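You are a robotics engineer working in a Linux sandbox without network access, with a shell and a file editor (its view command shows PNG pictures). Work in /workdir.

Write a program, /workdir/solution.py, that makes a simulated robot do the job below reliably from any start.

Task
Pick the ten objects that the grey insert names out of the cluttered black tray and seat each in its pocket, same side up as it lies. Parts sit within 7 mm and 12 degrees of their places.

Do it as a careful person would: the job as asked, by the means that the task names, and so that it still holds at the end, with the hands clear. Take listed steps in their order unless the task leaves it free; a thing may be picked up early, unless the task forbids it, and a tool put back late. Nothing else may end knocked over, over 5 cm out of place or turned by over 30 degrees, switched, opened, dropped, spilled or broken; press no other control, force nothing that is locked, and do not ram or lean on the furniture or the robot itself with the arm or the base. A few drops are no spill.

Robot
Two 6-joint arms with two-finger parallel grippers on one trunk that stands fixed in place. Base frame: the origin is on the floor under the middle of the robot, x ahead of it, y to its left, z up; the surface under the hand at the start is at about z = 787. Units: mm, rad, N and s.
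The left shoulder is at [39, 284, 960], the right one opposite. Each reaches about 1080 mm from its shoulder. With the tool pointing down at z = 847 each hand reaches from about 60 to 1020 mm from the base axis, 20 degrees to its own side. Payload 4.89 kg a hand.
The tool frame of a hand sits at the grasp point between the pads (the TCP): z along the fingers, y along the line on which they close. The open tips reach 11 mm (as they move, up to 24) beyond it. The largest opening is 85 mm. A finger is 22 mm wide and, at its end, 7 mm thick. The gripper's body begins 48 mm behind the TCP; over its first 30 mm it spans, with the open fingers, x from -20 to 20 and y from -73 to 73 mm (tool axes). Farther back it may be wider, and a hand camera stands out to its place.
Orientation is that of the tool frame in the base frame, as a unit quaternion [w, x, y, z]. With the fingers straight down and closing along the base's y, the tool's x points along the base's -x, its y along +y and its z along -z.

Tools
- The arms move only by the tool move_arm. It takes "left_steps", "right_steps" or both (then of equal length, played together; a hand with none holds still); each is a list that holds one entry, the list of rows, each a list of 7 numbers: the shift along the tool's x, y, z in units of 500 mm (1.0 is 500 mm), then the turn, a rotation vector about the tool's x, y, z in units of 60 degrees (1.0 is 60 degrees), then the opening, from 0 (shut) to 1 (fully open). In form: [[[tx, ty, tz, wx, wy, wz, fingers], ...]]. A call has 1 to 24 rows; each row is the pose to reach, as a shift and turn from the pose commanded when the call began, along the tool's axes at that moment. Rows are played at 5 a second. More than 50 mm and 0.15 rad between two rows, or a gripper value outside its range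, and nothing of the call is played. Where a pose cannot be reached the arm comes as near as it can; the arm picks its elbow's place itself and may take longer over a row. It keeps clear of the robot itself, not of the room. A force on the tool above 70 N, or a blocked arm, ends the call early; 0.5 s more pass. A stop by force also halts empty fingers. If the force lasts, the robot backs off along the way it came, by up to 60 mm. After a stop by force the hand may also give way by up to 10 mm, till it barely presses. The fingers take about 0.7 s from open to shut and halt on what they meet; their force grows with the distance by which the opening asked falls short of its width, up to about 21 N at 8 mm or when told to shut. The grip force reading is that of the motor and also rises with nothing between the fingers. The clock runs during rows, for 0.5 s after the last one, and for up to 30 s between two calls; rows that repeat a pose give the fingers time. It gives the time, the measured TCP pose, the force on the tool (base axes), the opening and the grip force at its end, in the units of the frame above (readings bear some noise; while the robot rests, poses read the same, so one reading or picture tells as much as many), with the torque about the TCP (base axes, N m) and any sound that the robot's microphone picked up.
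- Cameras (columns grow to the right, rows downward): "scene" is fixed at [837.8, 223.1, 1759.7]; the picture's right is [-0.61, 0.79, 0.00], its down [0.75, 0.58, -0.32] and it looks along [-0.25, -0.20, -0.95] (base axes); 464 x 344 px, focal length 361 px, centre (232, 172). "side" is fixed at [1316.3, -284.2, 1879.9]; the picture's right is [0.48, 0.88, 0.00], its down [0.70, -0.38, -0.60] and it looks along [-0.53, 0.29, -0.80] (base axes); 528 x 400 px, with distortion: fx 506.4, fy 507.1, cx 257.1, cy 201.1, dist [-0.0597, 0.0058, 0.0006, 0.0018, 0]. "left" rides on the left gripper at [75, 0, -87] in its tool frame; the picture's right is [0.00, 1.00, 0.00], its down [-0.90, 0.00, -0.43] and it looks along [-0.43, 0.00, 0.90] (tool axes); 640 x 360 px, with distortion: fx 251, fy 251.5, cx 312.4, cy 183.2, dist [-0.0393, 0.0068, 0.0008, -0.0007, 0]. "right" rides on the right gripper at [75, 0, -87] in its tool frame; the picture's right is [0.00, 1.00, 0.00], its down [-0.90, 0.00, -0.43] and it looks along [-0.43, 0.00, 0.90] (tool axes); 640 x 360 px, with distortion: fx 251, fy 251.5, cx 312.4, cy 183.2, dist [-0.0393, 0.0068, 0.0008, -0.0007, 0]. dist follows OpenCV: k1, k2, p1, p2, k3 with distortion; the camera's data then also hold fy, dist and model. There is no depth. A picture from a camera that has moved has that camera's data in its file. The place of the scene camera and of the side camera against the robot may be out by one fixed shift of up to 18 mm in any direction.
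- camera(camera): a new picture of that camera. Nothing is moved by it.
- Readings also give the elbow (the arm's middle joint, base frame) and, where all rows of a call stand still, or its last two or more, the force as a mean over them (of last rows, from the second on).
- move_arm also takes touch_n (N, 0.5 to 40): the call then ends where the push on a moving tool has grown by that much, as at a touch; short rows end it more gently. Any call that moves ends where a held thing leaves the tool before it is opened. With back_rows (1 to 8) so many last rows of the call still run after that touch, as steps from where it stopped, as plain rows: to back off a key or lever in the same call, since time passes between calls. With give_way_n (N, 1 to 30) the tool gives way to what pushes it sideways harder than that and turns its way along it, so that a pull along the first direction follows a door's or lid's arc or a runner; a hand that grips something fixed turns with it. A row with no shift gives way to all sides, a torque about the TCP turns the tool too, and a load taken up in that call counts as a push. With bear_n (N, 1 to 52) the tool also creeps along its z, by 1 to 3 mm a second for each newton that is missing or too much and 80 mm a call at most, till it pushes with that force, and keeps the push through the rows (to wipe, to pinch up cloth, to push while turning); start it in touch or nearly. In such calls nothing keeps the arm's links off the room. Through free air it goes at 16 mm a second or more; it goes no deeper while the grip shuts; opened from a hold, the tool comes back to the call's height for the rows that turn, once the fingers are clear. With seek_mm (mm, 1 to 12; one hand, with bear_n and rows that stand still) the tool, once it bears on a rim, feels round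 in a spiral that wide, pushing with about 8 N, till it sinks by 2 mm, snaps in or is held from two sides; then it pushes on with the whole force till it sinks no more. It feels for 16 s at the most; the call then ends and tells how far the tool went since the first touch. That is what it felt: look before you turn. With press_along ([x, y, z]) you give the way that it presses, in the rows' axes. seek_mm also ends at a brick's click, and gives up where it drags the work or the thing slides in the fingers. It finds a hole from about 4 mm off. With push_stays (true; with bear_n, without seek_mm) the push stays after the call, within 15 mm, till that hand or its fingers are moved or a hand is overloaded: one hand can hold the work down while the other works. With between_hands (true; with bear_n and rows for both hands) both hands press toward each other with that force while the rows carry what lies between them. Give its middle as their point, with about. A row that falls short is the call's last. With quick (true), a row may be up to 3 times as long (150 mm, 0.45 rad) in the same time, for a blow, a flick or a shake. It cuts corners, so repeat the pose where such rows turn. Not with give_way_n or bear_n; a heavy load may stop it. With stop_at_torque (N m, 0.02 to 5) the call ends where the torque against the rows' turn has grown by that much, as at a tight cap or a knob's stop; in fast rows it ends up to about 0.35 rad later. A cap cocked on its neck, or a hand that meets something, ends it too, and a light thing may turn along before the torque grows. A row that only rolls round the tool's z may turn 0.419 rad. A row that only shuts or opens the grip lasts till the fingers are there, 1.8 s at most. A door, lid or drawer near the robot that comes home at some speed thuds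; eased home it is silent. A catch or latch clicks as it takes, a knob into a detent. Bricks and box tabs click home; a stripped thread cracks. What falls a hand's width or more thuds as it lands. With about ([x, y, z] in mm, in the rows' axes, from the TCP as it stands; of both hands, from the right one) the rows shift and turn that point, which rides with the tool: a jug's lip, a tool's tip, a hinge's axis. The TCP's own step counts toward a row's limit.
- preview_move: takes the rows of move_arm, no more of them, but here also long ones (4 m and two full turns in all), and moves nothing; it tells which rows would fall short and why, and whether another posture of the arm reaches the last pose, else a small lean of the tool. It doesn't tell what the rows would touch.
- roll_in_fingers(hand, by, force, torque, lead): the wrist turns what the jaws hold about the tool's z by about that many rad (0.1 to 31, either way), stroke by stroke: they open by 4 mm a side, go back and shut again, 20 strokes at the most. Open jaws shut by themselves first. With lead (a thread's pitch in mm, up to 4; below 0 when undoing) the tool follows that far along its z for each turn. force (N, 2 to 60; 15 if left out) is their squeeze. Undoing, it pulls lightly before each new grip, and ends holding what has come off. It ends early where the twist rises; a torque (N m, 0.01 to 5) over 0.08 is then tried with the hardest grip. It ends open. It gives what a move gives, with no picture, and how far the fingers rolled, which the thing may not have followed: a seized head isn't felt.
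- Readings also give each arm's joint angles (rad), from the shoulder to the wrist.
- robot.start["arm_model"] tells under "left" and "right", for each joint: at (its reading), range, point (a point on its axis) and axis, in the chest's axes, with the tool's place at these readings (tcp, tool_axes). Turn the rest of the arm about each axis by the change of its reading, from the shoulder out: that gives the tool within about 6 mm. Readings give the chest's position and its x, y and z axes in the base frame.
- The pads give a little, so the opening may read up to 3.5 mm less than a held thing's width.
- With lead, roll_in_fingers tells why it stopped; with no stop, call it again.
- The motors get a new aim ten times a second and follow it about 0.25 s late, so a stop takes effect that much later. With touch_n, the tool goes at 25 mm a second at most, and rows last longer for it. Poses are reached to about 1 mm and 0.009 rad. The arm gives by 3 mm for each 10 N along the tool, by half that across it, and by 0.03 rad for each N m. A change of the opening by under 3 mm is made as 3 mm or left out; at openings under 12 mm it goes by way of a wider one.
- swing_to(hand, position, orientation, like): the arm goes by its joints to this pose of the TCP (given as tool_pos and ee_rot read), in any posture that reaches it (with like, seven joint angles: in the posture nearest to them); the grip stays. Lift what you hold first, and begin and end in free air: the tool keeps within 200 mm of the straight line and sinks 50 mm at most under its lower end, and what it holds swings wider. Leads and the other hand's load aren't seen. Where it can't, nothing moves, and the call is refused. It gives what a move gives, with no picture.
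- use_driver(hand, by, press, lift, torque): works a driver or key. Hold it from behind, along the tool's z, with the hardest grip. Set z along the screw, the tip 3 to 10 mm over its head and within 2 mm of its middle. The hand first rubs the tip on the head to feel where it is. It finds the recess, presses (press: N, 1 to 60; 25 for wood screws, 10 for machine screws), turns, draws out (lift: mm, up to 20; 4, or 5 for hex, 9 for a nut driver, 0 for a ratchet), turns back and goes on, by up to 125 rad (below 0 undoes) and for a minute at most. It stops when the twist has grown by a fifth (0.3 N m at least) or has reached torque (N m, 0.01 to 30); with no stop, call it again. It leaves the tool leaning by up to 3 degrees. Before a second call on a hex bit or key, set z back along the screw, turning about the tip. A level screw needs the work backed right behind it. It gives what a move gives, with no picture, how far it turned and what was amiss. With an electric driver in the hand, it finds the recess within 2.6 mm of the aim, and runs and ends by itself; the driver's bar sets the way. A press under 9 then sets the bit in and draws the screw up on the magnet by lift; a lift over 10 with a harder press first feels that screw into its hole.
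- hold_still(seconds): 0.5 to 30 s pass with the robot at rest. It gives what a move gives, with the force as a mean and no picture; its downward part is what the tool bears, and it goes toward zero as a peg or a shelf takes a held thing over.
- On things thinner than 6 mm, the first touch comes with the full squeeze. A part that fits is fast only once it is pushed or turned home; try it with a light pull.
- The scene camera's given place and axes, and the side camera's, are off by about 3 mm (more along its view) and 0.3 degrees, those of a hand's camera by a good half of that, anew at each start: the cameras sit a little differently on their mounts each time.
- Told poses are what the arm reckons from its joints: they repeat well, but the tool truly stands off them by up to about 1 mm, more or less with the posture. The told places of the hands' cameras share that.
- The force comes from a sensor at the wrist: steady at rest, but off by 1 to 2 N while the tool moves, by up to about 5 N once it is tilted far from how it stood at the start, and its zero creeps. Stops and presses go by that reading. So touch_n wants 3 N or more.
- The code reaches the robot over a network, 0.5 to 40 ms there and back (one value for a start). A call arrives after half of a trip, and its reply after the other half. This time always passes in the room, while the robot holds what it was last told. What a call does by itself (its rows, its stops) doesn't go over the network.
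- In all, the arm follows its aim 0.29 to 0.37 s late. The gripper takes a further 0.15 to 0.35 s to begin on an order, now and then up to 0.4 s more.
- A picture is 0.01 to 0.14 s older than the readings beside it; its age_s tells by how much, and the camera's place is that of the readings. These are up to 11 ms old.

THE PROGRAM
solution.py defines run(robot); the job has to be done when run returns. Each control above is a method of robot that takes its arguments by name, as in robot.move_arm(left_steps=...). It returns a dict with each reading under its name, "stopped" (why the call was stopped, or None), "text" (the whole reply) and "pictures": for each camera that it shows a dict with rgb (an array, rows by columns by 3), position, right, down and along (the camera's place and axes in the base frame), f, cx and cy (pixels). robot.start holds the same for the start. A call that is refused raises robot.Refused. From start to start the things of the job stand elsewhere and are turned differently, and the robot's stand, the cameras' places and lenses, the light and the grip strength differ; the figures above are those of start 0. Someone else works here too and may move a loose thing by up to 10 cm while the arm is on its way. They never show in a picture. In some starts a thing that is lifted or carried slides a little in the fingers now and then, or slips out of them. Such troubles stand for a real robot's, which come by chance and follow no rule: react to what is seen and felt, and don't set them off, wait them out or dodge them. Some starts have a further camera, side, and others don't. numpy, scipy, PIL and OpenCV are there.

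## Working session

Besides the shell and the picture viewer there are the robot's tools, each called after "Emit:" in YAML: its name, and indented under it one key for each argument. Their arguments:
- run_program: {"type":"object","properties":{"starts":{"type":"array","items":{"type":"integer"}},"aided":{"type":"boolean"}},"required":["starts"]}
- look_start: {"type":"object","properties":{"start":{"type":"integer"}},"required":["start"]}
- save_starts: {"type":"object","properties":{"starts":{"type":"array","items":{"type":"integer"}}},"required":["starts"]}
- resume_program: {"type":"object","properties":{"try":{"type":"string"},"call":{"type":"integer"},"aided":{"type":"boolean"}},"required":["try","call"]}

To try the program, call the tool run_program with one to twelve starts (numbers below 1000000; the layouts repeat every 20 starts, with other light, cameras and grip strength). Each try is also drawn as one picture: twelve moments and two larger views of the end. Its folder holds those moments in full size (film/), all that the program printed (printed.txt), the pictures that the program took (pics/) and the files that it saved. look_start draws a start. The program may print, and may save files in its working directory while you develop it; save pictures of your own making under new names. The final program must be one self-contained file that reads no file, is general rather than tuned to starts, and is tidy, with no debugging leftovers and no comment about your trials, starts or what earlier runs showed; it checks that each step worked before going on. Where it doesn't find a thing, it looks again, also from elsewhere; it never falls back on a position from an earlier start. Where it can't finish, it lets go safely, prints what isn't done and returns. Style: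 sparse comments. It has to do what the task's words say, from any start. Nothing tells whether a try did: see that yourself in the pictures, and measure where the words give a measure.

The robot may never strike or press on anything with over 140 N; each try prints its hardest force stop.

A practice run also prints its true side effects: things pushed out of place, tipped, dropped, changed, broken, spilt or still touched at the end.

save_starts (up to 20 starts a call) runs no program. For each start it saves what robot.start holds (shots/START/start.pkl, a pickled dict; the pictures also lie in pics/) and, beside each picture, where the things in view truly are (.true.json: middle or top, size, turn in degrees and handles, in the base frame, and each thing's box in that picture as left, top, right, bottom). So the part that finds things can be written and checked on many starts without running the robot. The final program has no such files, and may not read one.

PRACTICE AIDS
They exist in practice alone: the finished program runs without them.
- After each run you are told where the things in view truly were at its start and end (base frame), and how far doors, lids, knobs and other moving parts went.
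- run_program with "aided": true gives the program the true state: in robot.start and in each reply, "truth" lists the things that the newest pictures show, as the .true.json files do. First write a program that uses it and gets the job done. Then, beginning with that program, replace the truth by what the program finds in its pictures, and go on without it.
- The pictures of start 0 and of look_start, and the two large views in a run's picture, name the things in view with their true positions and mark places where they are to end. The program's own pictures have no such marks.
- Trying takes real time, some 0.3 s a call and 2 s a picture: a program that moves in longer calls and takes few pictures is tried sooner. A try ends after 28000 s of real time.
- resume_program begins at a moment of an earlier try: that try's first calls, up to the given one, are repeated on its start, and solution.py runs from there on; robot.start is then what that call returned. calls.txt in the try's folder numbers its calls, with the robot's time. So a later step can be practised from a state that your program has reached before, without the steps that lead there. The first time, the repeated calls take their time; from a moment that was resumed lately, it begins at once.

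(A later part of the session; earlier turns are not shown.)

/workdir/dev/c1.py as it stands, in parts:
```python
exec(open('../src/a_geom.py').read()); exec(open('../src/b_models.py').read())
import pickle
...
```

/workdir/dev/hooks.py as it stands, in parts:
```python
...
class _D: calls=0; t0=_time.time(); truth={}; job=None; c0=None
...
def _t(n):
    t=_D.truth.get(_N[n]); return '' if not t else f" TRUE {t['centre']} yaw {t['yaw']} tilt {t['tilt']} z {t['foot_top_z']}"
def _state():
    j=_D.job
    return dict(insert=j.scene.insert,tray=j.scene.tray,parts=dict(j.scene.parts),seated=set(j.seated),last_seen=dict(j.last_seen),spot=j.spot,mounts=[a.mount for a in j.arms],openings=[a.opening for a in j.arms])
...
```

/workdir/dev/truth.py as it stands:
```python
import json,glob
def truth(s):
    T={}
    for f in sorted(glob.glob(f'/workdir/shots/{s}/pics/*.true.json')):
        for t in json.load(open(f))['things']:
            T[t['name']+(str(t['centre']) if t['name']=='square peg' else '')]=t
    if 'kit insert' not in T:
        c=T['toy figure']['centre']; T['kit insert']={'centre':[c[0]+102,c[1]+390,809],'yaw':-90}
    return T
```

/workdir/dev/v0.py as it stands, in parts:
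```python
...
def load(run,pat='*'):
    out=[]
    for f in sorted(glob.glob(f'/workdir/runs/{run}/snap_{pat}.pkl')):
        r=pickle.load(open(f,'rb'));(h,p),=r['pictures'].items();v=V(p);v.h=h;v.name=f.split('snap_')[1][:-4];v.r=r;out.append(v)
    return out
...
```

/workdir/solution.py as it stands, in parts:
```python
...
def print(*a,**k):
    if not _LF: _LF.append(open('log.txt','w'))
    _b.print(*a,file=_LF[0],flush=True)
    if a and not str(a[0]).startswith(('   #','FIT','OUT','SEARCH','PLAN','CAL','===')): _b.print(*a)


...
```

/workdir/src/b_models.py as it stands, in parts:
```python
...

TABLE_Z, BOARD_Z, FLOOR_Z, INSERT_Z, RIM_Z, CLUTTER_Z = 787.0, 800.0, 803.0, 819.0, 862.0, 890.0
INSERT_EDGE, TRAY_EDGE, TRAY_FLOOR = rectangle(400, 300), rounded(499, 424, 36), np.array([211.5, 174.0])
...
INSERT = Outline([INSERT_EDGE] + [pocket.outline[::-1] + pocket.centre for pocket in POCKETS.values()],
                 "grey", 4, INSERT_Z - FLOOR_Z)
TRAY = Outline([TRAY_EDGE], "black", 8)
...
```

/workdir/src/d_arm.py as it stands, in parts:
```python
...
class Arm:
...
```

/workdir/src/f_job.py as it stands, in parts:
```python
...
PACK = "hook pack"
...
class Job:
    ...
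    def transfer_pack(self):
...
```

```bash
cd /workdir && cat src/d_arm.py src/e_plan.py
```

```text
# ---------------------------------------------------------------- the arms

class Setback(Exception):
    """A step did not work."""


class Link:
    """The line to the robot, with its latest readings."""

    def __init__(self, robot):
        self.robot, self.readings, self.moves = robot, robot.start, 0

    def move(self, **arguments):
        self.moves += 1
        try:
            self.readings = self.robot.move_arm(**arguments)
        except self.robot.Refused as refusal:
            raise Setback(f"a move was refused: {refusal}") from refusal
        return self.readings["stopped"]

    def picture(self, camera):
        return self.robot.camera(camera=camera)["pictures"][camera]


class Arm:
    TRAVEL_Z, HIGH_Z = 935.0, 1080.0

    def __init__(self, link, side):
        self.link, self.side = link, side
        self.sign = 1 if side == "left" else -1
        self.shoulder = np.array([60, 420 * self.sign, 960.0])
        self.rest = pose((400, 540 * self.sign, 1120), DOWN)
        self.mount = CAMERA_MOUNT
        self.opening = WIDEST

    @property
    def tool(self):
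        w, x, y, z = self.link.readings[self.side + "_ee_rot"]
        return pose(self.link.readings[self.side + "_tool_pos"], Rotation.from_quat([x, y, z, w]).as_matrix())

    @property
    def width(self):
        return float(self.link.readings[self.side + "_gripper_width"])

    @property
    def parked(self):
        return np.linalg.norm(self.tool[:3, 3] - self.rest[:3, 3]) < 30

    def wrist(self, tools):
        """The wrist's place from the shoulder, and the bearing of the arm's plane."""
        wrist = tools[..., :3, 3] - 242 * tools[..., :3, 2] - self.shoulder
        aside = np.arcsin(134 / np.maximum(np.hypot(wrist[..., 0], wrist[..., 1]), 134))
        return wrist, np.arctan2(wrist[..., 1], wrist[..., 0]) + self.sign * aside

    def strain(self, tools):
        """How awkward each tool pose is for this arm; infinite where it is out of reach."""
        wrist, bearing = self.wrist(tools)
        outward = np.stack([np.cos(bearing), np.sin(bearing), 0 * bearing], -1)
        link = unit(np.cross(tools[..., :3, 2], np.cross(Z, outward)))
        forearm_end = wrist - 100 * link
        radial, height = (forearm_end * outward).sum(-1), forearm_end[..., 2]
        stretch = np.hypot(radial, height)
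        roll = np.arccos(np.clip(-(link * tools[..., :3, 0]).sum(-1), -1, 1))
        from_trunk = np.hypot(wrist[..., 0] + 20, np.maximum(np.abs(wrist[..., 1] + self.shoulder[1]) - 284, 0))
        possible = (stretch < 803) & (radial > 200) & (height > -40) & (roll < 2.7) & (from_trunk > 240)
        return np.where(possible, 0.8 * ramp(stretch, 770, 803) + 0.12 * roll ** 2, np.inf)

    def lean_and_heading(self, tool):
        lean = swing(-Z, tool[:3, 2])
        level = lean.T @ tool[:3, :3] @ DOWN
        bearing = self.wrist(tool)[1]
        return rotvec(lean), bearing + (np.arctan2(level[1, 0], level[0, 0]) - bearing + np.pi) % (2 * np.pi) - np.pi

    def between(self, start, end, step):
        """Poses from start to end that never wind the wrist past its stop."""
        (lean, heading), (end_lean, end_heading) = self.lean_and_heading(start), self.lean_and_heading(end)
        shift, tilt, twist = end[:3, 3] - start[:3, 3], end_lean - lean, end_heading - heading
        count = int(max(np.linalg.norm(shift) / step, (np.linalg.norm(tilt) + abs(twist)) / 0.12)) + 1
        return [pose(start[:3, 3] + share * shift,
                     spin(lean + share * tilt) @ spin((heading + share * twist) * Z) @ DOWN)
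                for share in np.arange(1, count + 1) / count]

    def play(self, poses, **options):
        origin = inverse(self.tool)
        rows = [np.r_[step[:3, 3] / 500, rotvec(step) / np.radians(60), self.opening / WIDEST].tolist()
                for step in (origin @ target for target in poses)]
        return self.link.move(**{self.side + "_steps": [rows]}, **options)

    def move(self, *waypoints, step=45, pause=0, **options):
        """Go through the waypoints. Returns False if a touch ended the move."""
        poses = [self.tool]
        for waypoint in waypoints:
            poses += self.between(poses[-1], waypoint, step)
        poses = poses[1:] + poses[-1:] * pause
        for first in range(0, len(poses), 24):
            stopped = self.play(poses[first:first + 24], **options)
            if stopped and "touch_n" in options:
                return False
            if stopped:
                raise Setback(stopped)
        if np.linalg.norm(self.tool[:3, 3] - poses[-1][:3, 3]) > 8 and "bear_n" not in options:
            raise Setback(f"the {self.side} hand did not get there")
        return True

    def feel(self, *waypoints, force=4.0):
        return self.move(*waypoints, step=5, touch_n=force)

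    def set_opening(self, opening):
        self.opening = float(np.clip(opening, 0, WIDEST))
        self.play([self.tool] * 3)

    def raised(self, tool, z):
        return shifted(tool, max(z - tool[2, 3], 0) * Z)

    def travel(self, target, opening=None):
        """Go over everything on the table to a pose in free air, and come to rest."""
        if self.tool[2, 3] < self.TRAVEL_Z - 15:
            self.move(self.raised(self.tool, self.TRAVEL_Z), step=25)
        self.opening = self.opening if opening is None else opening
        above = self.raised(target, self.HIGH_Z)
        if self.parked and target[2, 3] < self.HIGH_Z:
            self.move(shifted(above, 70 * unit(self.shoulder - above[:3, 3])), target, pause=2)
        else:
            self.move(target, pause=2)

    def park(self):
        if not self.parked:
            clear = self.raised(self.tool, self.TRAVEL_Z)
            inward = unit((self.shoulder - clear[:3, 3]) * (1, 1, 0))
            self.move(clear, self.raised(shifted(clear, 40 * inward), self.HIGH_Z), self.rest)

    def picture(self):
        picture = self.link.picture(self.side)
        tool = pose(self.tool[:3, 3], View.told_pose(picture)[:3, :3] @ CAMERA_MOUNT[:3, :3].T)
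        view = View(picture, tool @ self.mount)
        view.block([apply(tool, solid) for solid in finger_solids(round(min(self.width, WIDEST)))], 4)
        return view

    def tool_in(self, view):
        return view.camera @ inverse(self.mount)

    def calibrate(self):
        """Find how the camera sits on the hand from the outline of the open fingers."""
        view = self.picture()
        view.blocked[:] = 0
        fit = align(FINGERS, [view], self.tool_in(view) @ FINGER_PLANE, view.camera, (3, 3, 3, 0.15, 0.15, 0.15), 14)
        if fit.support > 0.55:
            self.mount = FINGER_PLANE @ inverse(fit.frame) @ view.camera
        return fit.support > 0.55

    def viewpoint(self, target, distance, slant=0.0):
        """The cost and tool pose of a look at a point, slanted sideways by so many degrees."""
        ray = turn(Y, -13) @ Z
        across = np.cross(target - self.shoulder, Z)
        options = []
        for tilt in (-8, 0, 10, 20, 30, 40):
            rotation = turn(across, tilt) @ turn(X, slant) @ DOWN
            tool = pose(target - rotation @ (distance * ray + CAMERA_MOUNT[:3, 3]), rotation)
            tool = self.raised(tool, self.TRAVEL_Z + abs(slant))
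            options.append((float(self.strain(tool)) + 0.04 * tilt, tool))
        return min(options, key=lambda option: option[0])


# ---------------------------------------------------------------- the scene, and how to move a part in it

class Scene:
    def __init__(self):
        self.insert = self.tray = None
        self.parts = {}

    def others(self, name):
        return [(SHAPES[other], frame) for other, frame in self.parts.items() if other != name]

    def place(self, name):
        return self.insert @ pose((*POCKETS[name].centre, FLOOR_Z - INSERT_Z))

    def places(self, name):
        return [self.place(name) @ pose(rotation=turn(Z, heading))
                for heading in range(0, 360, SYMMETRY.get(name, 360))]

    def beyond_insert(self, points):
        return (np.abs(apply(inverse(self.insert), points)[..., :2]) - INSERT_EDGE[2]).max(-1)

    def beyond_tray_floor(self, points):
        return (np.abs(apply(inverse(self.tray), points)[..., :2]) - TRAY_FLOOR).max(-1)

    def ground(self, points):
        """The height of the furniture under each point, with the pockets taken as filled."""
        insert, tray = self.beyond_insert(points), self.beyond_tray_floor(points)
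        in_tray = np.clip(FLOOR_Z + tray / TRAY_SLOPE, FLOOR_Z, RIM_Z)
        return np.select([tray < 44, insert < 0, (insert < 60) | (tray < 75)], [in_tray, INSERT_Z, BOARD_Z], TABLE_Z)

    def above_ground(self, points):
        gaps = points[:, 2] - self.ground(points)
        tray = self.beyond_tray_floor(points)
        return np.where((tray > 0) & (tray < 32), 0.48 * gaps + 1.5, gaps).min()

    def from_parts(self, points, without):
        gaps = [gap_to(shape, frame, points) for shape, frame in self.others(without)]
        return min(gaps, default=Shape.MARGIN)

    def above_clutter(self, points):
        """Unknown things may stand in the tray and round the insert."""
        insert, tray = self.beyond_insert(points), self.beyond_tray_floor(points)
        risky = (tray < 0) | ((insert > 0) & (insert < 150) & (tray > 200))
        return (points[risky, 2] - CLUTTER_Z).min(initial=50)

    def stand(self, shape, point, attitude):
        origin = point - attitude @ shape.middle
        floor = FLOOR_Z if self.beyond_tray_floor(point) < 35 else self.ground(point)
        return pose((*origin[:2], floor - (shape.corners @ attitude[2]).min()), attitude)


def gap_to(shape, frame, points):
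    points = apply(inverse(frame), points)
    near = points[np.linalg.norm(points - shape.middle, axis=1) < shape.radius + Shape.MARGIN]
    return shape.distance(near).min(initial=Shape.MARGIN)


def lowest(name, frame):
    return apply(frame, SHAPES[name].corners)[:, 2].min()


def middle(name, frame):
    return apply(frame, SHAPES[name].middle)


def carry_lift(name, frame):
    return max(CLUTTER_Z + 12 - lowest(name, frame), 60) * Z


def misfit(name, frame, goal):
    """How far a part is from a pose, in mm and in degrees."""
    if name in ROUND:
        degrees = angle(frame[:3, 2], goal[:3, 2])
    else:
        degrees = min(np.degrees(np.linalg.norm(rotvec(turn(Z, heading) @ goal[:3, :3].T @ frame[:3, :3])))
                      for heading in range(0, 360, SYMMETRY.get(name, 360)))
    return np.linalg.norm(middle(name, frame) - middle(name, goal)), degrees


def tightness(gap, roomy=7.0, limit=-0.5):
    return np.inf if gap < limit else 2.5 * ramp(gap, roomy, limit) ** 2


def holds(name, frame):
    """Each way to take the part as it lies: the grip, and the tool's pose in the part's frame."""
    found, up = {}, frame[2, :3]
    for grip in GRIPS[name]:
        for heading in range(0, 360, SYMMETRY.get(name, 360)):
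            centre = turn(Z, heading) @ grip.centre
            for closing in turn(Z, heading) @ grip.axis * [[1], [-1]]:
                if abs(closing @ up) > 0.75:
                    continue
                down = unit(closing * (closing @ up) - up)
                for lean in np.radians([0, 8, -8, 16, -16, 24, -24, 32, -32, 42, -42, 52, -52]):
                    along = np.cos(lean) * down + np.sin(lean) * np.cross(closing, down)
                    hold = pose(centre + along * (grip.depth - tip_length(grip.width)),
                                np.array([np.cross(closing, along), closing, along]).T)
                    found[(hold.round(3) + 0.0).tobytes()] = grip, hold
    return list(found.values())


Plan = namedtuple("Plan", "cost arm grip hold opening sidestep goal")


class Planner:
    """Chooses the arm, the hold and the way out for one part."""

    def __init__(self, scene, name, failed=()):
        self.scene, self.name, self.shape, self.failed = scene, name, SHAPES[name], failed

    def crowding(self, tool, opening):
        """The cost of coming straight down to this pose past the other parts and the clutter."""
        fingers, wrist = apply(tool, finger_points(opening)), apply(tool, WRIST_POINTS)
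        swept = np.vstack([fingers, fingers + 12 * Z, fingers + 28 * Z, wrist])
        return (tightness(self.scene.from_parts(swept, self.name)) + tightness(self.scene.above_ground(wrist), 20, 4)
                + tightness(self.scene.above_clutter(wrist), 0, -22))

    def sidestep(self, frame):
        """The least level shift that frees the part from under others, or None."""
        skin = apply(frame, self.shape.skin)
        lying = self.scene.from_parts(skin, self.name)
        for distance in (0, 10, 18, 26):
            options = []
            for shift in np.insert(polygon(distance, 16 if distance else 1), 2, 0, axis=1):
                rising = np.vstack([skin + shift + height * Z for height in (5, 12, 20, 32, 48)])
                sliding = np.vstack([skin + shift / 2, skin + shift]) + 2 * Z
                if distance == 0 or (self.scene.from_parts(sliding, self.name) > min(lying, 2) - 1
                                     and self.scene.above_ground(sliding) > -1):
                    options.append((self.scene.from_parts(rising, self.name), shift))
            gap, shift = max(options, key=lambda option: option[0], default=(-np.inf, None))
            if gap > (3 if distance else min(lying - 1.5, 1.5)):
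                return shift
        return None

    def entry(self, frame, grip, hold):
        """The cost of reaching round the part, and the best opening for it."""
        tool, options = frame @ hold, []
        for margin, cost in ((15, 0), (11, 0.25), (8, 0.6)):
            opening = round(grip.width + margin)
            fingers = apply(tool, finger_points(opening))
            cost += tightness(self.scene.above_ground(fingers), 5, -1)
            cost += tightness(gap_to(self.shape, frame, np.vstack([fingers, apply(tool, WRIST_POINTS)])), 2, -2)
            options.append((cost + self.crowding(tool, opening) if cost < np.inf else cost, opening))
            if options[-1][0] < 0.25:
                break
        return min(options)

    def release(self, goal, hold, width):
        """How far above the goal the fingers have to let go, and the cost of that."""
        tool, opening = goal @ hold, round(min(width + 10, WIDEST))
        short = max(1.5 - self.scene.above_ground(apply(tool, finger_points(round(width)))), 0)
        return short, 0.4 * tightness(11 - short, 8, 0) + self.crowding(shifted(tool, short * Z), opening)

    def plan(self, frame, goals, arms, limit):
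        """The cheapest way to one of the (cost, pose) goals, if any costs less than the limit."""
        sidestep, options = self.sidestep(frame), holds(self.name, frame)
        if sidestep is None or not options or not goals:
            return None
        in_part = np.array([hold for _, hold in options])

        def effort(arm, at):
            tools = at @ in_part
            tilt = np.degrees(np.arccos(np.clip(-tools[:, 2, 2], -1, 1)))
            return (np.maximum(arm.strain(tools), arm.strain(pose(carry_lift(self.name, at)) @ tools))
                    + np.where(tilt < 58, 0.01 * tilt + (tilt / 42) ** 2, np.inf))

        own = np.array([grip.cost + sum(2.5 for bad in self.failed if np.abs(bad - hold)[:3, :3].max() < 0.3
                                        and np.abs(bad - hold).max() < 5) for grip, hold in options])
        costs = np.array([[own + effort(arm, frame) + effort(arm, goal) + cost for cost, goal in goals]
                          for arm in arms])
        best, entries, releases = None, {}, 0
        for index in zip(*np.unravel_index(np.argsort(costs, axis=None), costs.shape)):
            if costs[index] >= limit or releases > 300:
                break
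            arm, goal, (grip, hold) = arms[index[0]], goals[index[1]][1], options[index[2]]
            if index[2] not in entries:
                entries[index[2]] = self.entry(frame, grip, hold)
            cost, opening = entries[index[2]]
            cost += costs[index]
            if cost < limit:
                releases += 1
                cost += self.release(goal, hold, grip.width)[1]
            if cost < limit:
                best, limit = Plan(cost, arm, grip, hold, opening, sidestep, goal), cost - 0.15
        return best
```

```bash
cd /workdir && cat src/f_job.py; cat dev/hooks.py build.py
```

```text
# ---------------------------------------------------------------- the job

PACK = "hook pack"
# Far pockets first; in the tray, each part frees the ones after it.
ORDER = ("spool", "cross", "statuette", "hex", "step block", "stamp", "figure", "tape", PACK, "connector")
PLAINEST_FIRST = ("figure", PACK, "hex", "spool", "step block", "statuette", "connector", "tape", "cross", "stamp")
SEEN, SURE = 0.45, 0.7
MOST_MOVES = 600

# The pack's card is too wide for the jaws, so it is pinched by its hanger edge.
HANGER_EDGE = np.array([CARD[0] - 55, 0, CARD[2]])
PINCH_OPENING = 36
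PINCH = (pose(HANGER_EDGE, turn(Y, -45) @ turn(Z, -90) @ DOWN)
         @ pose((0, PINCH_OPENING / 2 - 3, 22 - tip_length(PINCH_OPENING))))
PINCHED = pose((0, 0, tip_length(0) - 19), np.array([Z, X, Y]).T) @ pose(-HANGER_EDGE)


def slack_for(name, slack):
    return (*slack[:5], 0.01) if name in ROUND else slack


def headings(name, attitude=np.eye(3)):
    return [turn(Z, heading) @ attitude for heading in range(0, SYMMETRY.get(name, 360), 15 if name in ROUND else 10)]


def facing_its_barcode(views, frame):
    """The card's outline fits either way round; the barcode tells which is right."""
    barcode = plane_grid(np.arange(-18, -2, 2), np.arange(10, 37, 3), 0).reshape(-1, 3) + CARD
    turned = frame @ pose(CARD, turn(Z, 180)) @ pose(-CARD)
    return min((frame, turned), key=lambda at: sum(
        sample(np.maximum(view.colour("blue"), view.blocked), view.project(apply(at, barcode)), outside=1).sum()
        for view in views))


class Job:
    def __init__(self, robot):
        self.link = Link(robot)
        self.arms = [Arm(self.link, "left"), Arm(self.link, "right")]
        self.scene = Scene()
        self.seated = set()
        self.last_seen = {}
        self.spot = None
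        self.failed_holds = {name: [] for name in ORDER}

    def use(self, arm):
        for other in self.arms:
            if other is not arm:
                other.park()
        return arm

    # ------------------------------------------------------------ finding things

    def look(self, target, distance, slant=0.0, arms=None):
        options = [(*arm.viewpoint(np.array(target), distance, slant), arm) for arm in arms or self.arms]
        cost, tool, arm = min(options, key=lambda option: option[0] + option[2].parked)
        if cost == np.inf:
            raise Setback("no hand can look there")
        self.use(arm).travel(tool, WIDEST)
        return arm.picture()

    def sweep(self):
        """Pictures from high over the whole table."""
        for y in (-300, 0, 300):
            for x in (500, 800):
                yield self.look((x, y, FLOOR_Z), 420)

    def find_furniture(self):
        views = []
        for camera, picture in self.link.readings["pictures"].items():
            views.append(View(picture))
            if camera in ("left", "right"):
                tool = views[-1].camera @ inverse(CAMERA_MOUNT)
                views[-1].block([apply(tool, solid) for solid in finger_solids(WIDEST)], 10)
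        for _ in range(2):
            insert, tray = find_insert(views), find_tray(views)
            if insert.support > 0.25:
                view = self.look(insert.frame[:3, 3], 380)
                insert = align(INSERT, [view], insert.frame, insert.frame, STANDING, 24)
            if insert.support > 0.6:
                self.scene.insert, self.scene.tray = insert.frame, tray.frame
                return
            views = list(self.sweep())
        raise Setback("the insert was not found")

    def front(self):
        """The x up to which the table is free of the tray and the insert."""
        return min(apply(frame, np.insert(edge, 2, 0, axis=1))[:, 0].min()
                   for frame, edge in ((self.scene.insert, INSERT_EDGE), (self.scene.tray, TRAY_EDGE))) - 30

    def calibrate(self, arm):
        for back, aside in ((130, 150), (170, 300), (90, 50)):
            position = (max(self.front() - back, 290), aside * arm.sign, 940)
            self.use(arm).travel(pose(position, turn(Y, 25) @ DOWN), WIDEST)
            if arm.calibrate():
                return
        print(f"The {arm.side} camera could not be calibrated.")

    def survey(self):
        scene, views = self.scene, []
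        for arm in reversed(self.arms):
            self.calibrate(arm)
            for along in (-110, 40):
                target = np.r_[scene.tray[:2, 3], INSERT_Z] + (along, 90 * arm.sign, 0)
                views.append(self.look(target, 330, arms=[arm]))
        scene.tray = align(TRAY, views, scene.tray, scene.tray, STANDING, 24).frame
        for name in PLAINEST_FIRST:
            fit = self.search(name, views, headings(name), lambda point: scene.beyond_tray_floor(point) < 40)
            if fit.support > SEEN:
                scene.parts[name] = fit.frame

    def search(self, name, views, attitudes, within, slack=STANDING, guesses=()):
        """The best fit of a part to the views, from the guesses and from wherever its colour shows."""
        scene, shape, others = self.scene, SHAPES[name], self.scene.others(name)

        def candidates():
            yield guesses
            for view in views:
                ignored = view.covered(others)
                for pocket in POCKETS.values():
                    rim = np.insert(pocket.outline + pocket.centre, 2, 0, axis=1)
                    cv2.fillPoly(ignored, [view.project(apply(scene.insert, rim)).round().astype(np.int32)], 1)
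                distinct = []
                for _, frame in propose(view, shape, attitudes, partial(scene.stand, shape), ignored, within)[:150]:
                    if len(distinct) < 6 and all(max(misfit(name, frame, known)) > 20 for known in distinct):
                        distinct.append(frame)
                yield distinct

        best = Fit(None, 0.0)
        for frames in candidates():
            fits = [fit_shape(shape, views, frame, slack_for(name, slack), 8, others) for frame in frames]
            best = max([best] + fits, key=lambda fit: fit.support)
            if best.support > SURE:
                break
        if name == PACK and best.support > 0:
            best = best._replace(frame=facing_its_barcode(views, best.frame))
        return best

    def examine(self, name, point, guesses=()):
        """Look for a part near a point from two sides, however it may lie. Notes its pose if it is there."""
        views = [self.look(point, 260, slant) for slant in (-16, 16)]
        fit = self.search(name, views, headings(name), lambda at: np.linalg.norm(at - point) < 170, LOOSE, guesses)
        if fit.support > SEEN:
            self.scene.parts[name] = fit.frame
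        return fit.support > SEEN

    def locate(self, name):
        self.scene.parts.pop(name, None)
        if name in self.last_seen and self.examine(name, self.last_seen[name]):
            return
        for view in self.sweep():
            fit = self.search(name, [view], headings(name), lambda point: True)
            if fit.support > SEEN and self.examine(name, middle(name, fit.frame), [fit.frame]):
                return
        raise Setback("it was not found")

    def lose_sight_of(self, name, point):
        self.scene.parts.pop(name, None)
        self.last_seen[name] = np.r_[point[:2], INSERT_Z]

    def refind(self, name, view):
        """Update a part's pose from a close look. Returns whether it still lies where it was thought to."""
        before = self.scene.parts[name]
        upright = angle(before[:3, 2], Z) < 3
        fit = fit_shape(SHAPES[name], [view], before, slack_for(name, STANDING) if upright else STANDING, 8,
                        self.scene.others(name))
        if fit.support < SEEN:
            self.lose_sight_of(name, middle(name, before))
            return False
        self.scene.parts[name] = fit.frame
        return max(misfit(name, fit.frame, before)) < 5

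    def in_hand(self, name, arm, view, held):
        """The held part's pose in the tool frame, as the hand's camera shows it."""
        pads = arm.tool_in(view) @ pose((0, 0, tip_length(arm.width) - 8))
        best = Fit(arm.tool_in(view) @ held, 0.3)
        for slid, pitch in ((0, 0), (7, 0), (3, 15), (3, -15), (3, 30), (3, -30)):
            guess = pads @ pose(slid * Z, turn(Y, pitch)) @ inverse(pads) @ arm.tool_in(view) @ held
            fit = fit_shape(SHAPES[name], [view], guess, (3, 0.4, 3, 0.5, 3, 0.5), 14, pivot=pads)
            best = max(best, fit, key=lambda option: option.support)
            if best.support > SURE:
                break
        return inverse(arm.tool_in(view)) @ best.frame

    def refit_insert(self, view, hidden_by):
        scene = self.scene
        fit = align(INSERT, [view], scene.insert, scene.insert, STANDING, 8, hidden_by)
        if fit.support < 0.55:
            rough = find_insert([view, View(self.link.picture("scene"))]).frame
            fit = align(INSERT, [view], rough, rough, STANDING, 24, hidden_by[-1:])
            if fit.support < 0.5:
                raise Setback("the insert is out of sight")
        change, scene.insert = fit.frame @ inverse(scene.insert), fit.frame
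        for name in self.seated:
            scene.parts[name] = change @ scene.parts[name]
        return change

    def bare_spot(self, radius):
        """A place on the table, in reach of both hands, where nothing lies."""
        x = np.clip(self.front() - 110, 340, 480)
        view = self.look((x, 0, TABLE_Z), 330)
        _, saturation, value = view.hsv
        disc = np.insert(np.vstack([polygon(r, 60) for r in np.arange(0, radius, 6)]), 2, 0, axis=1)
        spots = plane_grid(x + np.arange(-40, 41, 20), np.arange(-200, 201, 25), TABLE_Z).reshape(-1, 3)
        for spot in sorted(spots, key=lambda at: np.hypot(at[0] - x, at[1])):
            pixels = view.project(spot + disc)
            shades = sample(value, pixels)
            if (sample(saturation, pixels).max() < 0.25 and 0.45 * np.median(shades) < shades.min()
                    and shades.max() < 1.8 * np.median(shades)):
                return spot
        return None

    def is_seated(self, name):
        distance, degrees = misfit(name, self.scene.parts[name], self.scene.place(name))
        return distance < 5.5 and degrees < 7

    def check(self, name, views, expected):
        """See where a part that was set down has come to rest."""
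        fit = fit_shape(SHAPES[name], views, expected, slack_for(name, (5, 5, 1, 1.5, 1.5, 5)), 8,
                        self.scene.others(name))
        self.scene.parts[name] = fit.frame
        if fit.support < SEEN or max(misfit(name, fit.frame, expected)) > 5:
            self.lose_sight_of(name, middle(name, expected))
            self.examine(name, self.last_seen[name], [expected, fit.frame])
        self.seated.discard(name)
        if name in self.scene.parts and self.is_seated(name):
            self.seated.add(name)

    # ------------------------------------------------------------ moving a part

    def plan(self, name):
        """A plan that takes the part to its pocket, or first to the table if that is much easier."""
        scene, frame = self.scene, self.scene.parts[name]
        planner = Planner(scene, name, self.failed_holds[name])

        def by_turn(goals):
            return [(0.6 * np.linalg.norm(rotvec(goal @ inverse(frame))), goal) for goal in goals]

        best = planner.plan(frame, by_turn(scene.places(name)), self.arms, 12)
        if (best is None or best.cost > 3.5) and planner.sidestep(frame) is not None:
            if self.spot is None:
                self.spot = self.bare_spot(85)
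            if self.spot is not None:
                stop = pose(self.spot, scene.insert[:3, :3])
                onward = planner.plan(stop, [(0, scene.place(name))], self.arms, 12)
                stops = [stop @ pose(rotation=turn(Z, heading)) for heading in range(0, 360, 30)]
                if onward:
                    limit = best.cost - onward.cost - 1 if best else 12
                    best = planner.plan(frame, by_turn(stops), self.arms, limit) or best
        if best is None:
            raise Setback("there is no room to take it")
        return best

    def approach(self, name):
        """Bring a hand over the part, and make sure that it is still there."""
        for _ in range(4):
            if name not in self.scene.parts:
                self.locate(name)
            plan, frame = self.plan(name), self.scene.parts[name]
            arm = self.use(plan.arm)
            arm.travel(arm.raised(shifted(frame @ plan.hold, 70 * Z), arm.TRAVEL_Z), plan.opening)
            if self.refind(name, arm.picture()):
                return plan
        raise Setback("it is not where it seemed to be")

    def grasp(self, name, plan):
        """Close the fingers on the part. Returns its pose in the tool frame."""
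        arm, frame = plan.arm, self.scene.parts[name]
        tool = frame @ plan.hold
        arm.feel(arm.raised(tool, arm.tool[2, 3] - 10), tool, force=5)
        if arm.tool[2, 3] - tool[2, 3] < 0.5 * plan.grip.depth + 1:
            arm.set_opening(0)
            if abs(arm.width - plan.grip.width) < 2.5 + 0.1 * plan.grip.width:
                held = inverse(arm.tool) @ frame
                held[1, 3] = inverse(plan.hold)[1, 3]
                return pose(held[:3, 3], plan.hold[:3, :3].T)
            arm.set_opening(plan.opening)
        self.failed_holds[name].append(plan.hold)
        self.lose_sight_of(name, middle(name, frame))
        raise Setback("the fingers did not get round it")

    def lower(self, name, arm, held, goal):
        """Lower the held part until it rests at the goal, feeling round for a pocket's opening."""
        short = Planner(self.scene, name).release(goal, inverse(held), arm.width)[0]
        tool = goal @ inverse(held)
        rim = self.scene.ground(middle(name, goal)) - lowest(name, goal)
        arm.move(shifted(tool, (rim + 14) * Z), step=25)
        for nudge in [np.zeros(3)] + [side * 2.2 * axis for axis in (X, Y) for side in (1, -1)]:
            above = shifted(tool, nudge + (rim + 4) * Z)
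            arm.feel(above, shifted(tool, nudge + (short - 1.5) * Z))
            if arm.tool[2, 3] - tool[2, 3] < max(rim - 8, short + 1.5, 5):
                return True
            arm.move(above)
        return False

    def deliver(self, name, plan, held):
        arm, goal = plan.arm, plan.goal
        for _ in range(3):
            arm.travel(shifted(goal @ inverse(held), carry_lift(name, goal)))
            if arm.width < 0.5 * plan.grip.width:
                raise Setback("it slipped out of the fingers")
            view = arm.picture()
            held = self.in_hand(name, arm, view, held)
            if self.scene.beyond_insert(goal[:3, 3]) < 0:
                hidden_by = self.scene.others(name) + [(SHAPES[name], arm.tool_in(view) @ held)]
                goal = self.refit_insert(view, hidden_by) @ goal
            if self.lower(name, arm, held, goal):
                return goal
        raise Setback("it does not go in")

    def let_go(self, arm):
        arm.set_opening(arm.width + 10)
        arm.move(shifted(arm.tool, 25 * Z), arm.raised(shifted(arm.tool, 80 * Z), arm.TRAVEL_Z), step=25, pause=2)

    def transfer(self, name):
        plan = self.approach(name)
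        arm, frame = plan.arm, self.scene.parts[name]
        held = self.grasp(name, plan)
        freed = shifted(arm.tool, plan.sidestep + 2 * Z)
        lifted = shifted(freed, carry_lift(name, frame))
        try:
            if plan.sidestep.any():
                arm.move(shifted(arm.tool, 2 * Z), freed, step=6)
            arm.move(lifted, step=18)
            goal = self.deliver(name, plan, held)
        except Setback:
            arm.set_opening(0)
            if arm.width > 3:
                arm.travel(lifted)
                arm.feel(freed)
                self.let_go(arm)
            self.lose_sight_of(name, arm.tool[:3, 3])
            raise
        self.let_go(arm)
        self.failed_holds[name].clear()
        self.check(name, [arm.picture()], goal)

    # ------------------------------------------------------------ the hook pack

    def transfer_pack(self):
        scene = self.scene
        for _ in range(3):
            if PACK not in scene.parts:
                self.locate(PACK)
            if self.refind(PACK, self.look(middle(PACK, scene.parts[PACK]), 230, arms=self.arms[:1])):
                break
        arm, frame = self.arms[0], scene.parts[PACK]
        tool = frame @ PINCH
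        back = tool @ pose(-45 * Z)
        arm.travel(arm.raised(back, arm.TRAVEL_Z), PINCH_OPENING)
        if not arm.feel(back, tool, force=5):
            raise Setback("the fingers did not get round the card")
        arm.set_opening(0)
        drawn = shifted(arm.tool, 10 * Z - 35 * frame[:3, 0])
        arm.move(drawn, step=6)
        arm.move(shifted(drawn, 130 * Z), step=18)
        toe = np.array([35.5, 0, 0])
        dipped = scene.place(PACK) @ pose(toe - 10 * X, turn(Y, 36)) @ pose(-toe) @ inverse(PINCHED)
        arm.travel(shifted(dipped, 100 * Z))
        arm.picture()
        arm.move(shifted(dipped, 35 * Z), step=25)
        arm.feel(shifted(dipped, -6 * Z), force=3)
        arm.picture()
        arm.set_opening(PINCH_OPENING)
        flat = scene.place(PACK) @ PINCH
        arm.feel(flat)
        arm.picture()
        arm.move(flat @ pose(-45 * Z), step=10)
        self.check(PACK, [self.look(middle(PACK, scene.place(PACK)), 230)], scene.place(PACK))

    # ------------------------------------------------------------ all of them

    def seat(self, name):
        for _ in range(3):
            if name in self.seated or self.link.moves > MOST_MOVES:
                return
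            try:
                self.transfer_pack() if name == PACK else self.transfer(name)
            except Setback as setback:
                print(f"{name}: {setback}")

    def work(self):
        self.find_furniture()
        self.survey()
        for _ in range(3):
            for name in ORDER:
                self.seat(name)


def run(robot):
    job = Job(robot)
    try:
        job.work()
    except Setback as setback:
        print(f"Stopped: {setback}")
    for arm in job.arms:
        arm.park()
    missing = [name for name in ORDER if name not in job.seated]
    print("Not seated: " + ", ".join(missing) if missing else "All ten parts are seated.")


# ======== development hooks
import pickle as _pk, time as _time, traceback as _tb, sys as _sys
np.set_printoptions(suppress=True, linewidth=200, precision=1)
_N={'spool':'spool','cross':'cross block','hex':'hex prism','tape':'round tape measure','statuette':'printed statuette','step block':'printed step block','figure':'toy figure','connector':'pipe connector','stamp':'self-inking stamp','hook pack':'wall hook pack'}
class _Stop(BaseException): pass
class _D: calls=0; t0=_time.time(); truth={}; job=None; c0=None
def _d(A,B): return np.r_[A[:3,3]-B[:3,3],np.degrees(rotvec(A@inverse(B)))]
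def _p(A): return np.r_[A[:3,3],np.degrees(rotvec(A))] if A is not None else None
def _t(n):
    t=_D.truth.get(_N[n]); return '' if not t else f" TRUE {t['centre']} yaw {t['yaw']} tilt {t['tilt']} z {t['foot_top_z']}"
def _state():
    j=_D.job
    return dict(insert=j.scene.insert,tray=j.scene.tray,parts=dict(j.scene.parts),seated=set(j.seated),last_seen=dict(j.last_seen),spot=j.spot,mounts=[a.mount for a in j.arms],openings=[a.opening for a in j.arms])
def _wrap(cls,name):
    def deco(f):
        old=getattr(cls,name); setattr(cls,name,lambda self,*a,**k:f(old,self,*a,**k))
    return deco
@_wrap(Link,'move')
def _(old,self,**k):
    if _D.c0 is None: _D.c0=self.readings['clock']
    if _D.calls>_MAXCALLS or self.readings['clock']-_D.c0>_MAXCLOCK: raise _Stop()
    r=old(self,**k); _D.calls+=1; R=self.readings; h='left' if 'left_steps' in k else 'right'
    f=_sys._getframe(); names=[]
    while f: names.append(f.f_code.co_name); f=f.f_back
    names=[n for n in names if n not in('_','<lambda>','play','move')][:2]
    extra=[l[:150] for l in R['text'].split('\n') if not l.startswith(('left_','right_','chest','clock','stopped in row')) and l.strip()]
    print(f"   #{_D.calls} {R['clock']:.0f}s {h[0]} {'<'.join(names)} n{len(k[h+'_steps'][0])} {R[h+'_tool_pos']} w{R[h+'_gripper_width']} g{R[h+'_grip_force']} F{R[h+'_wrist_force']}",(r or '').replace('the force on the tool changed by as much as was asked','TOUCH')[:110],*extra)
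    return r
def _picture(self,camera):
    r=self.robot.camera(camera=camera); _D.calls+=1
    _D.truth={t['name']:t for t in r.get('truth',[])}
    _D.last=r
    return r['pictures'][camera]
Link.picture=_picture
@_wrap(Arm,'picture')
def _(old,self):
    v=old(self); v.n=_D.calls; r=dict(_D.last); r['last']={k:x for k,x in self.link.readings.items() if k!='pictures'}; r['mount']=self.mount; r['state']=_state()
    _pk.dump(r,open(f'snap_{_D.calls:03d}.pkl','wb')); return v
@_wrap(Arm,'calibrate')
def _(old,self):
    r=old(self); print('CAL',self.side,r,_d(self.mount,CAMERA_MOUNT)); return r
_LOG=[]
_fit_shape,_align=fit_shape,align
def fit_shape(shape,views,guess,*a,**k):
    f=_fit_shape(shape,views,guess,*a,**k); who=_sys._getframe(1).f_code.co_name; n=[n for n in SHAPES if SHAPES[n] is shape][0]
    if who not in('search','<listcomp>'):
        print(f"FIT {who} {n} v{[getattr(v,'n',0) for v in views]} s{f.support:.2f} at {middle(n,f.frame)} {_p(f.frame)[3:]} d{_d(f.frame,guess)}{_t(n)}"); _LOG.append((who,n,[getattr(v,'n',0) for v in views],guess,f.frame,f.support))
    return f
def align(model,views,guess,*a,**k):
    f=_align(model,views,guess,*a,**k)
    if isinstance(model,Outline): print('OUT',{id(INSERT):'insert',id(TRAY):'tray',id(FINGERS):'fingers'}.get(id(model)),f's{f.support:.2f}',_p(f.frame))
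    return f
@_wrap(Job,'search')
def _(old,self,n,views,*a,**k):
    t=_time.process_time(); f=old(self,n,views,*a,**k)
    print(f"SEARCH {n} v{[getattr(v,'n',0) for v in views]} s{f.support:.2f} {_p(f.frame)} {_time.process_time()-t:.1f}s{_t(n)}")
    if f.frame is not None: _LOG.append(('search',n,[getattr(v,'n',0) for v in views],f.frame,f.frame,f.support))
    return f
@_wrap(Job,'plan')
def _(old,self,n):
    p=old(self,n); l,h=p.arm.lean_and_heading(self.scene.parts[n]@p.hold)
    print(f"PLAN {n} cost {p.cost:.1f} {p.arm.side} grip{p.grip.centre} tilt {np.degrees(np.linalg.norm(l)):.0f} yaw {np.degrees(h):.0f} op {p.opening} side {p.sidestep} goal {_p(p.goal)}"); return p
@_wrap(Job,'seat')
def _(old,self,n):
    if n not in self.seated:
        print(f'=== {n} call {_D.calls} real {_time.time()-_D.t0:.0f}s'); _pk.dump(_state(),open(f'state_{_D.calls:03d}.pkl','wb'))
        old(self,n); print('===',n,'SEATED' if n in self.seated else 'NOT SEATED')
@_wrap(Job,'__init__')
def _(old,self,robot):
    old(self,robot); _D.job=self
    if _RESUME:
        s=_pk.loads(bytes.fromhex(_RESUME)); sc=self.scene; sc.insert,sc.tray,sc.parts=s['insert'],s['tray'],s['parts']; self.seated,self.last_seen,self.spot=s['seated'],s['last_seen'],s['spot']
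        for a,m,o in zip(self.arms,s['mounts'],s['openings']): a.mount,a.opening=m,o
        self.find_furniture=self.survey=lambda:None
        if 'left_tool_pos' not in robot.start: self.link.readings=robot.hold_still(seconds=0.5)
_run=run
def run(robot):
    try: (_CUSTOM if '_CUSTOM' in globals() else _run)(robot)
    except _Stop: print('BUDGET')
    except Exception: _tb.print_exc(file=_sys.stdout)
    _pk.dump(_LOG,open('fits.pkl','wb')); print(f'real {_time.time()-_D.t0:.0f}s calls {_D.calls}')
import sys,glob,argparse
p=argparse.ArgumentParser(); p.add_argument('--final',action='store_true'); p.add_argument('--resume'); p.add_argument('--extra'); p.add_argument('--calls',default=330); p.add_argument('--clock',default=800)
a=p.parse_args()
s=''.join(open(f).read() for f in sorted(glob.glob('/workdir/src/*.py')))
if not a.final:
    s+=f"\n_MAXCALLS={a.calls}\n_MAXCLOCK={a.clock}\n_RESUME={open(a.resume,'rb').read().hex() if a.resume else ''!r}\n"
    s+="import builtins as _b\n_LF=[]\ndef print(*a,**k):\n    if not _LF: _LF.append(open('log.txt','w'))\n    _b.print(*a,file=_LF[0],flush=True)\n    if a and not str(a[0]).startswith(('   #','FIT','OUT','SEARCH','PLAN','CAL','===')): _b.print(*a)\n"
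    s+=open('/workdir/dev/hooks.py').read()
    if a.extra: s+=open(a.extra).read()
compile(s,'solution.py','exec'); open('/workdir/solution.py','w').write(s); print(len(s.split('\n')),'lines')
```

```bash
cd /workdir && python - <<'E'
import re
def sub(f,a,b):
    s=open(f).read(); assert a in s,(f,a); open(f,'w').write(s.replace(a,b))
sub('src/b_models.py',"TABLE_Z, BOARD_Z, FLOOR_Z, INSERT_Z, RIM_Z, CLUTTER_Z = 787.0, 800.0, 803.0, 819.0, 862.0, 890.0","TABLE_Z, BOARD_Z, FLOOR_Z, POCKET_Z, INSERT_Z, RIM_Z, CLUTTER_Z = 787.0, 800.0, 803.0, 806.0, 819.0, 862.0, 890.0")
sub('src/b_models.py','"grey", 4, INSERT_Z - FLOOR_Z)','"grey", 4, INSERT_Z - POCKET_Z)')
sub('src/e_plan.py',"FLOOR_Z - INSERT_Z","POCKET_Z - INSERT_Z")
sub('dev/hooks.py',"and l.strip()]","and l.strip() and 'joints allow' not in l]")
E
cat dev/x1.py; cat dev/lib.py; ls runs runs/008_start9 | head -80; grep -v "joints allow" runs/008_start9/log.txt | cut -c1-220 | grep -E "SEARCH|PLAN|===" | head -50
```

```text
def _CUSTOM(robot):
    job=Job(robot); job.find_furniture(); job.survey()
    for n in ORDER[:8]: job.seat(n)
    _pk.dump(_state(),open(f'state_{_D.calls:03d}.pkl','wb'))
import pickle,glob,time,sys,os
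for _f in sorted(glob.glob('/workdir/src/[a-f]_*.py')): exec(compile(open(_f).read(),_f,'exec'))
from mont import mont
from truth import truth
np.set_printoptions(suppress=True,linewidth=200,precision=2)
N={'spool':'spool','cross':'cross block','hex':'hex prism','tape':'round tape measure','statuette':'printed statuette','step block':'printed step block','figure':'toy figure','connector':'pipe connector','stamp':'self-inking stamp','hook pack':'wall hook pack'}
def tpose(n,t):
    F=pose([*t['centre'][:2],t['foot_top_z'][0]],turn(Z,t['yaw']+(90 if n!='stamp' else -90)))
    if n=='stamp': F=F@pose([6.5,0,1])
    if n=='hook pack': F=F@pose(-CARD*[1,1,0])
    return F
def handview(pic,pos,width,mount=CAMERA_MOUNT):
    tool=pose(pos,View.told_pose(pic)[:3,:3]@CAMERA_MOUNT[:3,:3].T)
    v=View(pic,tool@mount); v.tool=tool
    v.block([apply(tool,s) for s in finger_solids(round(width))],4); return v
def snaps(run,pat,mounts={}):
    out=[]
    for f in sorted(glob.glob(f'/workdir/runs/{run}/snap_{pat}.pkl')):
        r=pickle.load(open(f,'rb'));(h,p),=r['pictures'].items()
        if 'last' in r: pos,w=r['last'][h+'_tool_pos'],r['last'][h+'_gripper_width']
        else: pos,w=(View.told_pose(p)@inverse(CAMERA_MOUNT))[:3,3],85
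        v=handview(p,pos,w,mounts.get(h,CAMERA_MOUNT));v.h=h;v.name=f.split('snap_')[1][:-4];v.r=r;out.append(v)
    return out
def overlay(v,items,k=2,crop=None,gam=.8):
    im=cv2.resize((255*(v.rgb[:,:,::-1]/255)**gam).astype(np.uint8),None,fx=k,fy=k,interpolation=cv2.INTER_CUBIC)
    cs=cv2.findContours(cv2.resize(v.blocked,None,fx=k,fy=k,interpolation=0),1,1)[0]; cv2.polylines(im,cs,True,(90,90,0))
    for m,F in items:
        e,o,r=m.contour(v,F)
        for u,rr in zip(v.project(apply(F,e.point)),r):
            if abs(u).max()<2000: cv2.circle(im,tuple((((u+.5)*k-.5)*16).astype(int).tolist()),12,(255,255,0) if rr else (255,0,255),-1,cv2.LINE_AA,4)
    if crop:
        m,F=items[0]; c=np.clip(v.project(apply(F,m.middle)).astype(int),crop,np.array(v.size[::-1])-crop)
        im=im[(c[1]-crop)*k:(c[1]+crop)*k,(c[0]-crop)*k:(c[0]+crop)*k]
    return im
def diff(A,B): return np.r_[A[:3,3]-B[:3,3],np.degrees(rotvec(A@inverse(B)))].round(1)
runs:
002_start3
003_start3
004_start3
005_start3
006_start3
007_start1
008_start9

runs/008_start9:
calls.txt
film
film.png
fits.pkl
log.txt
pics
printed.txt
snap_003.pkl
snap_006.pkl
snap_008.pkl
snap_010.pkl
snap_013.pkl
snap_015.pkl
snap_017.pkl
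snap_019.pkl
snap_024.pkl
snap_029.pkl
snap_031.pkl
snap_036.pkl
snap_041.pkl
snap_043.pkl
snap_048.pkl
snap_053.pkl
snap_055.pkl
snap_060.pkl
snap_065.pkl
snap_067.pkl
snap_072.pkl
snap_077.pkl
snap_079.pkl
snap_084.pkl
snap_089.pkl
snap_091.pkl
snap_098.pkl
snap_100.pkl
snap_102.pkl
snap_107.pkl
snap_112.pkl
snap_114.pkl
snap_120.pkl
snap_125.pkl
solution.py
state_017.pkl
state_029.pkl
state_041.pkl
state_053.pkl
state_065.pkl
state_077.pkl
state_089.pkl
state_112.pkl
state_125.pkl
SEARCH figure v[8, 10, 15, 17] s0.91 [ 689.7 -120.4  802.8   -0.     0.    -3.1] 2.2s TRUE [688.0, -120.0, 824.0] yaw -93.0 tilt 0 z [803.0, 844.0]
SEARCH hook pack v[8, 10, 15, 17] s0.63 [ 801.3 -207.1  803.    -0.    -0.   -29.1] 3.1s TRUE [790.0, -206.0, 821.0] yaw -119.0 tilt 0 z [803.0, 838.0]
SEARCH hex v[8, 10, 15, 17] s0.90 [667.8  30.6 803.    0.    0.   30. ] 0.4s TRUE [667.0, 31.0, 820.0] yaw 0.0 tilt 0 z [803.0, 837.0]
SEARCH spool v[8, 10, 15, 17] s0.82 [667.7 -32.5 803.   -0.    0.    0. ] 0.1s TRUE [667.0, -32.0, 821.0] yaw -90.0 tilt 0 z [803.0, 839.0]
SEARCH step block v[8, 10, 15, 17] s0.87 [ 668.2 -201.3  803.    -0.     0.    -4.2] 1.1s TRUE [667.0, -200.0, 840.0] yaw -94.0 tilt 0 z [803.0, 878.0]
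SEARCH statuette v[8, 10, 15, 17] s0.89 [854.   38.5 803.   -0.   -0.   -0.1] 1.4s TRUE [853.0, 39.0, 846.0] yaw -90.0 tilt 0 z [803.0, 890.0]
SEARCH connector v[8, 10, 15, 17] s0.87 [ 787.  -274.8  803.7    0.     0.    -0.3] 0.9s TRUE [787.0, -275.0, 828.0] yaw -90.0 tilt 0 z [803.0, 852.0]
SEARCH tape v[8, 10, 15, 17] s0.64 [ 738.4 -164.8  803.     0.    -0.     0. ] 0.9s TRUE [738.0, -164.0, 815.0] yaw -90.0 tilt 0 z [803.0, 827.0]
SEARCH cross v[8, 10, 15, 17] s0.91 [626.9  -0.8 803.    0.   -0.    0.1] 0.4s TRUE [626.0, 0.0, 818.0] yaw -90.0 tilt 0 z [803.0, 833.0]
SEARCH stamp v[8, 10, 15, 17] s0.82 [ 669.3 -252.   803.    -0.     0.    -0.6] 0.7s TRUE [661.0, -251.0, 821.0] yaw 89.0 tilt 92 z [802.0, 840.0]
=== spool call 17 real 43s
PLAN spool cost 0.3 left grip(0, 0, 30) tilt 8 yaw -15 op 47 side [0. 0. 0.] goal [939.9 361.2 803.    0.   -0.    0.1]
=== spool SEATED
=== cross call 29 real 73s
PLAN cross cost 0.4 left grip(0, 0, 25) tilt 8 yaw 0 op 47 side [0. 0. 0.] goal [941.4 279.2 803.2  -0.   -0.1  -0. ]
=== cross SEATED
=== statuette call 41 real 95s
PLAN statuette cost 0.8 left grip(5, 0, 46) tilt 16 yaw -0 op 67 side [0. 0. 0.] goal [941.  171.4 803.4  -0.   -0.1  -0.1]
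=== statuette SEATED
=== hex call 53 real 113s
PLAN hex cost 0.4 left grip(0, 0, 26) tilt 0 yaw 0 op 46 side [0. 0. 0.] goal [871.2 261.1 803.3  -0.   -0.1  -0.1]
=== hex SEATED
=== step block call 65 real 133s
PLAN step block cost 0.4 left grip(3, 0, 58) tilt 8 yaw -4 op 48 side [0. 0. 0.] goal [660.9 308.9 802.8  -0.1  -0.1   0.1]
=== step block SEATED
=== stamp call 77 real 153s
PLAN stamp cost 1.9 left grip(2, 0, 29) tilt 16 yaw -1 op 71 side [0. 0. 0.] goal [823.8 171.3 803.4  -0.1  -0.1   0.1]
=== stamp SEATED
=== figure call 89 real 173s
PLAN figure cost 0.5 left grip(-10, 0, 24) tilt 0 yaw -3 op 77 side [0. 0. 0.] goal [679.1 197.4 803.1  -0.1  -0.1   0. ]
SEARCH figure v[98, 100] s0.88 [ 684.3 -120.1  803.5   -0.3    0.4   -1.4] 1.4s TRUE [683.0, -119.0, 824.0] yaw -91.0 tilt 0 z [803.0, 845.0]
PLAN figure cost 0.5 left grip(-10, 0, 24) tilt 0 yaw -1 op 77 side [0. 0. 0.] goal [679.1 197.4 803.1  -0.1  -0.1   0. ]
=== figure SEATED
=== tape call 112 real 212s
PLAN tape cost 1.4 left grip(6, 0, 15) tilt 8 yaw -30 op 60 side [-16.6   6.9   0. ] goal [796.1 261.2 803.3  -0.1  -0.1   0. ]
=== tape SEATED
```

```bash
cd /workdir && cat > dev/x2.py <<'E'
def _CUSTOM(robot):
    job=Job(robot)
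    old=Arm.picture
    def pic(self):
        v=old(self); print('   #PIC',v.n,_t(PACK)); return v
    Arm.picture=pic
    try: job.transfer_pack()
    except Setback as e: print('setback',e)
    _pk.dump(_state(),open(f'state_{_D.calls:03d}.pkl','wb'))
E
python build.py --extra dev/x2.py --resume runs/008_start9/state_125.pkl --calls 60 --clock 200; python - <<'E'
import json,glob
f=sorted(glob.glob('/workdir/shots/9/pics/*.true.json'))
print(f)
for t in json.load(open(f[0])) if isinstance(json.load(open(f[0])),list) else json.load(open(f[0])).get('things'):
    if 'hook' in t['name'] or 'stamp' in t['name']: print(t)
E
```

```text
1570 lines
['/workdir/shots/9/pics/000_left.true.json', '/workdir/shots/9/pics/000_right.true.json', '/workdir/shots/9/pics/000_scene.true.json', '/workdir/shots/9/pics/000_side.true.json']
{'name': 'wall hook pack', 'centre': [790.0, -206.0, 821.0], 'size': [92.0, 110.0, 36.0], 'yaw': -119.0, 'tilt': 0, 'foot_top_z': [803.0, 838.0], 'box': [48, 250, 107, 298]}
{'name': 'self-inking stamp', 'centre': [661.0, -251.0, 821.0], 'size': [60.0, 36.0, 66.0], 'yaw': 89.0, 'tilt': 92, 'foot_top_z': [802.0, 840.0], 'box': [-9, 194, 43, 235]}
{'name': 'stamp grip', 'centre': [675.0, -252.0, 820.0], 'handles': [[707.0, -252.0, 819.0]], 'moves': 'slides', 'axis': [-1.0, 0.02, 0.04], 'now': -0.0, 'shut_open': [0.0, 11.0], 'box': [3, 202, 33, 237]}
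```

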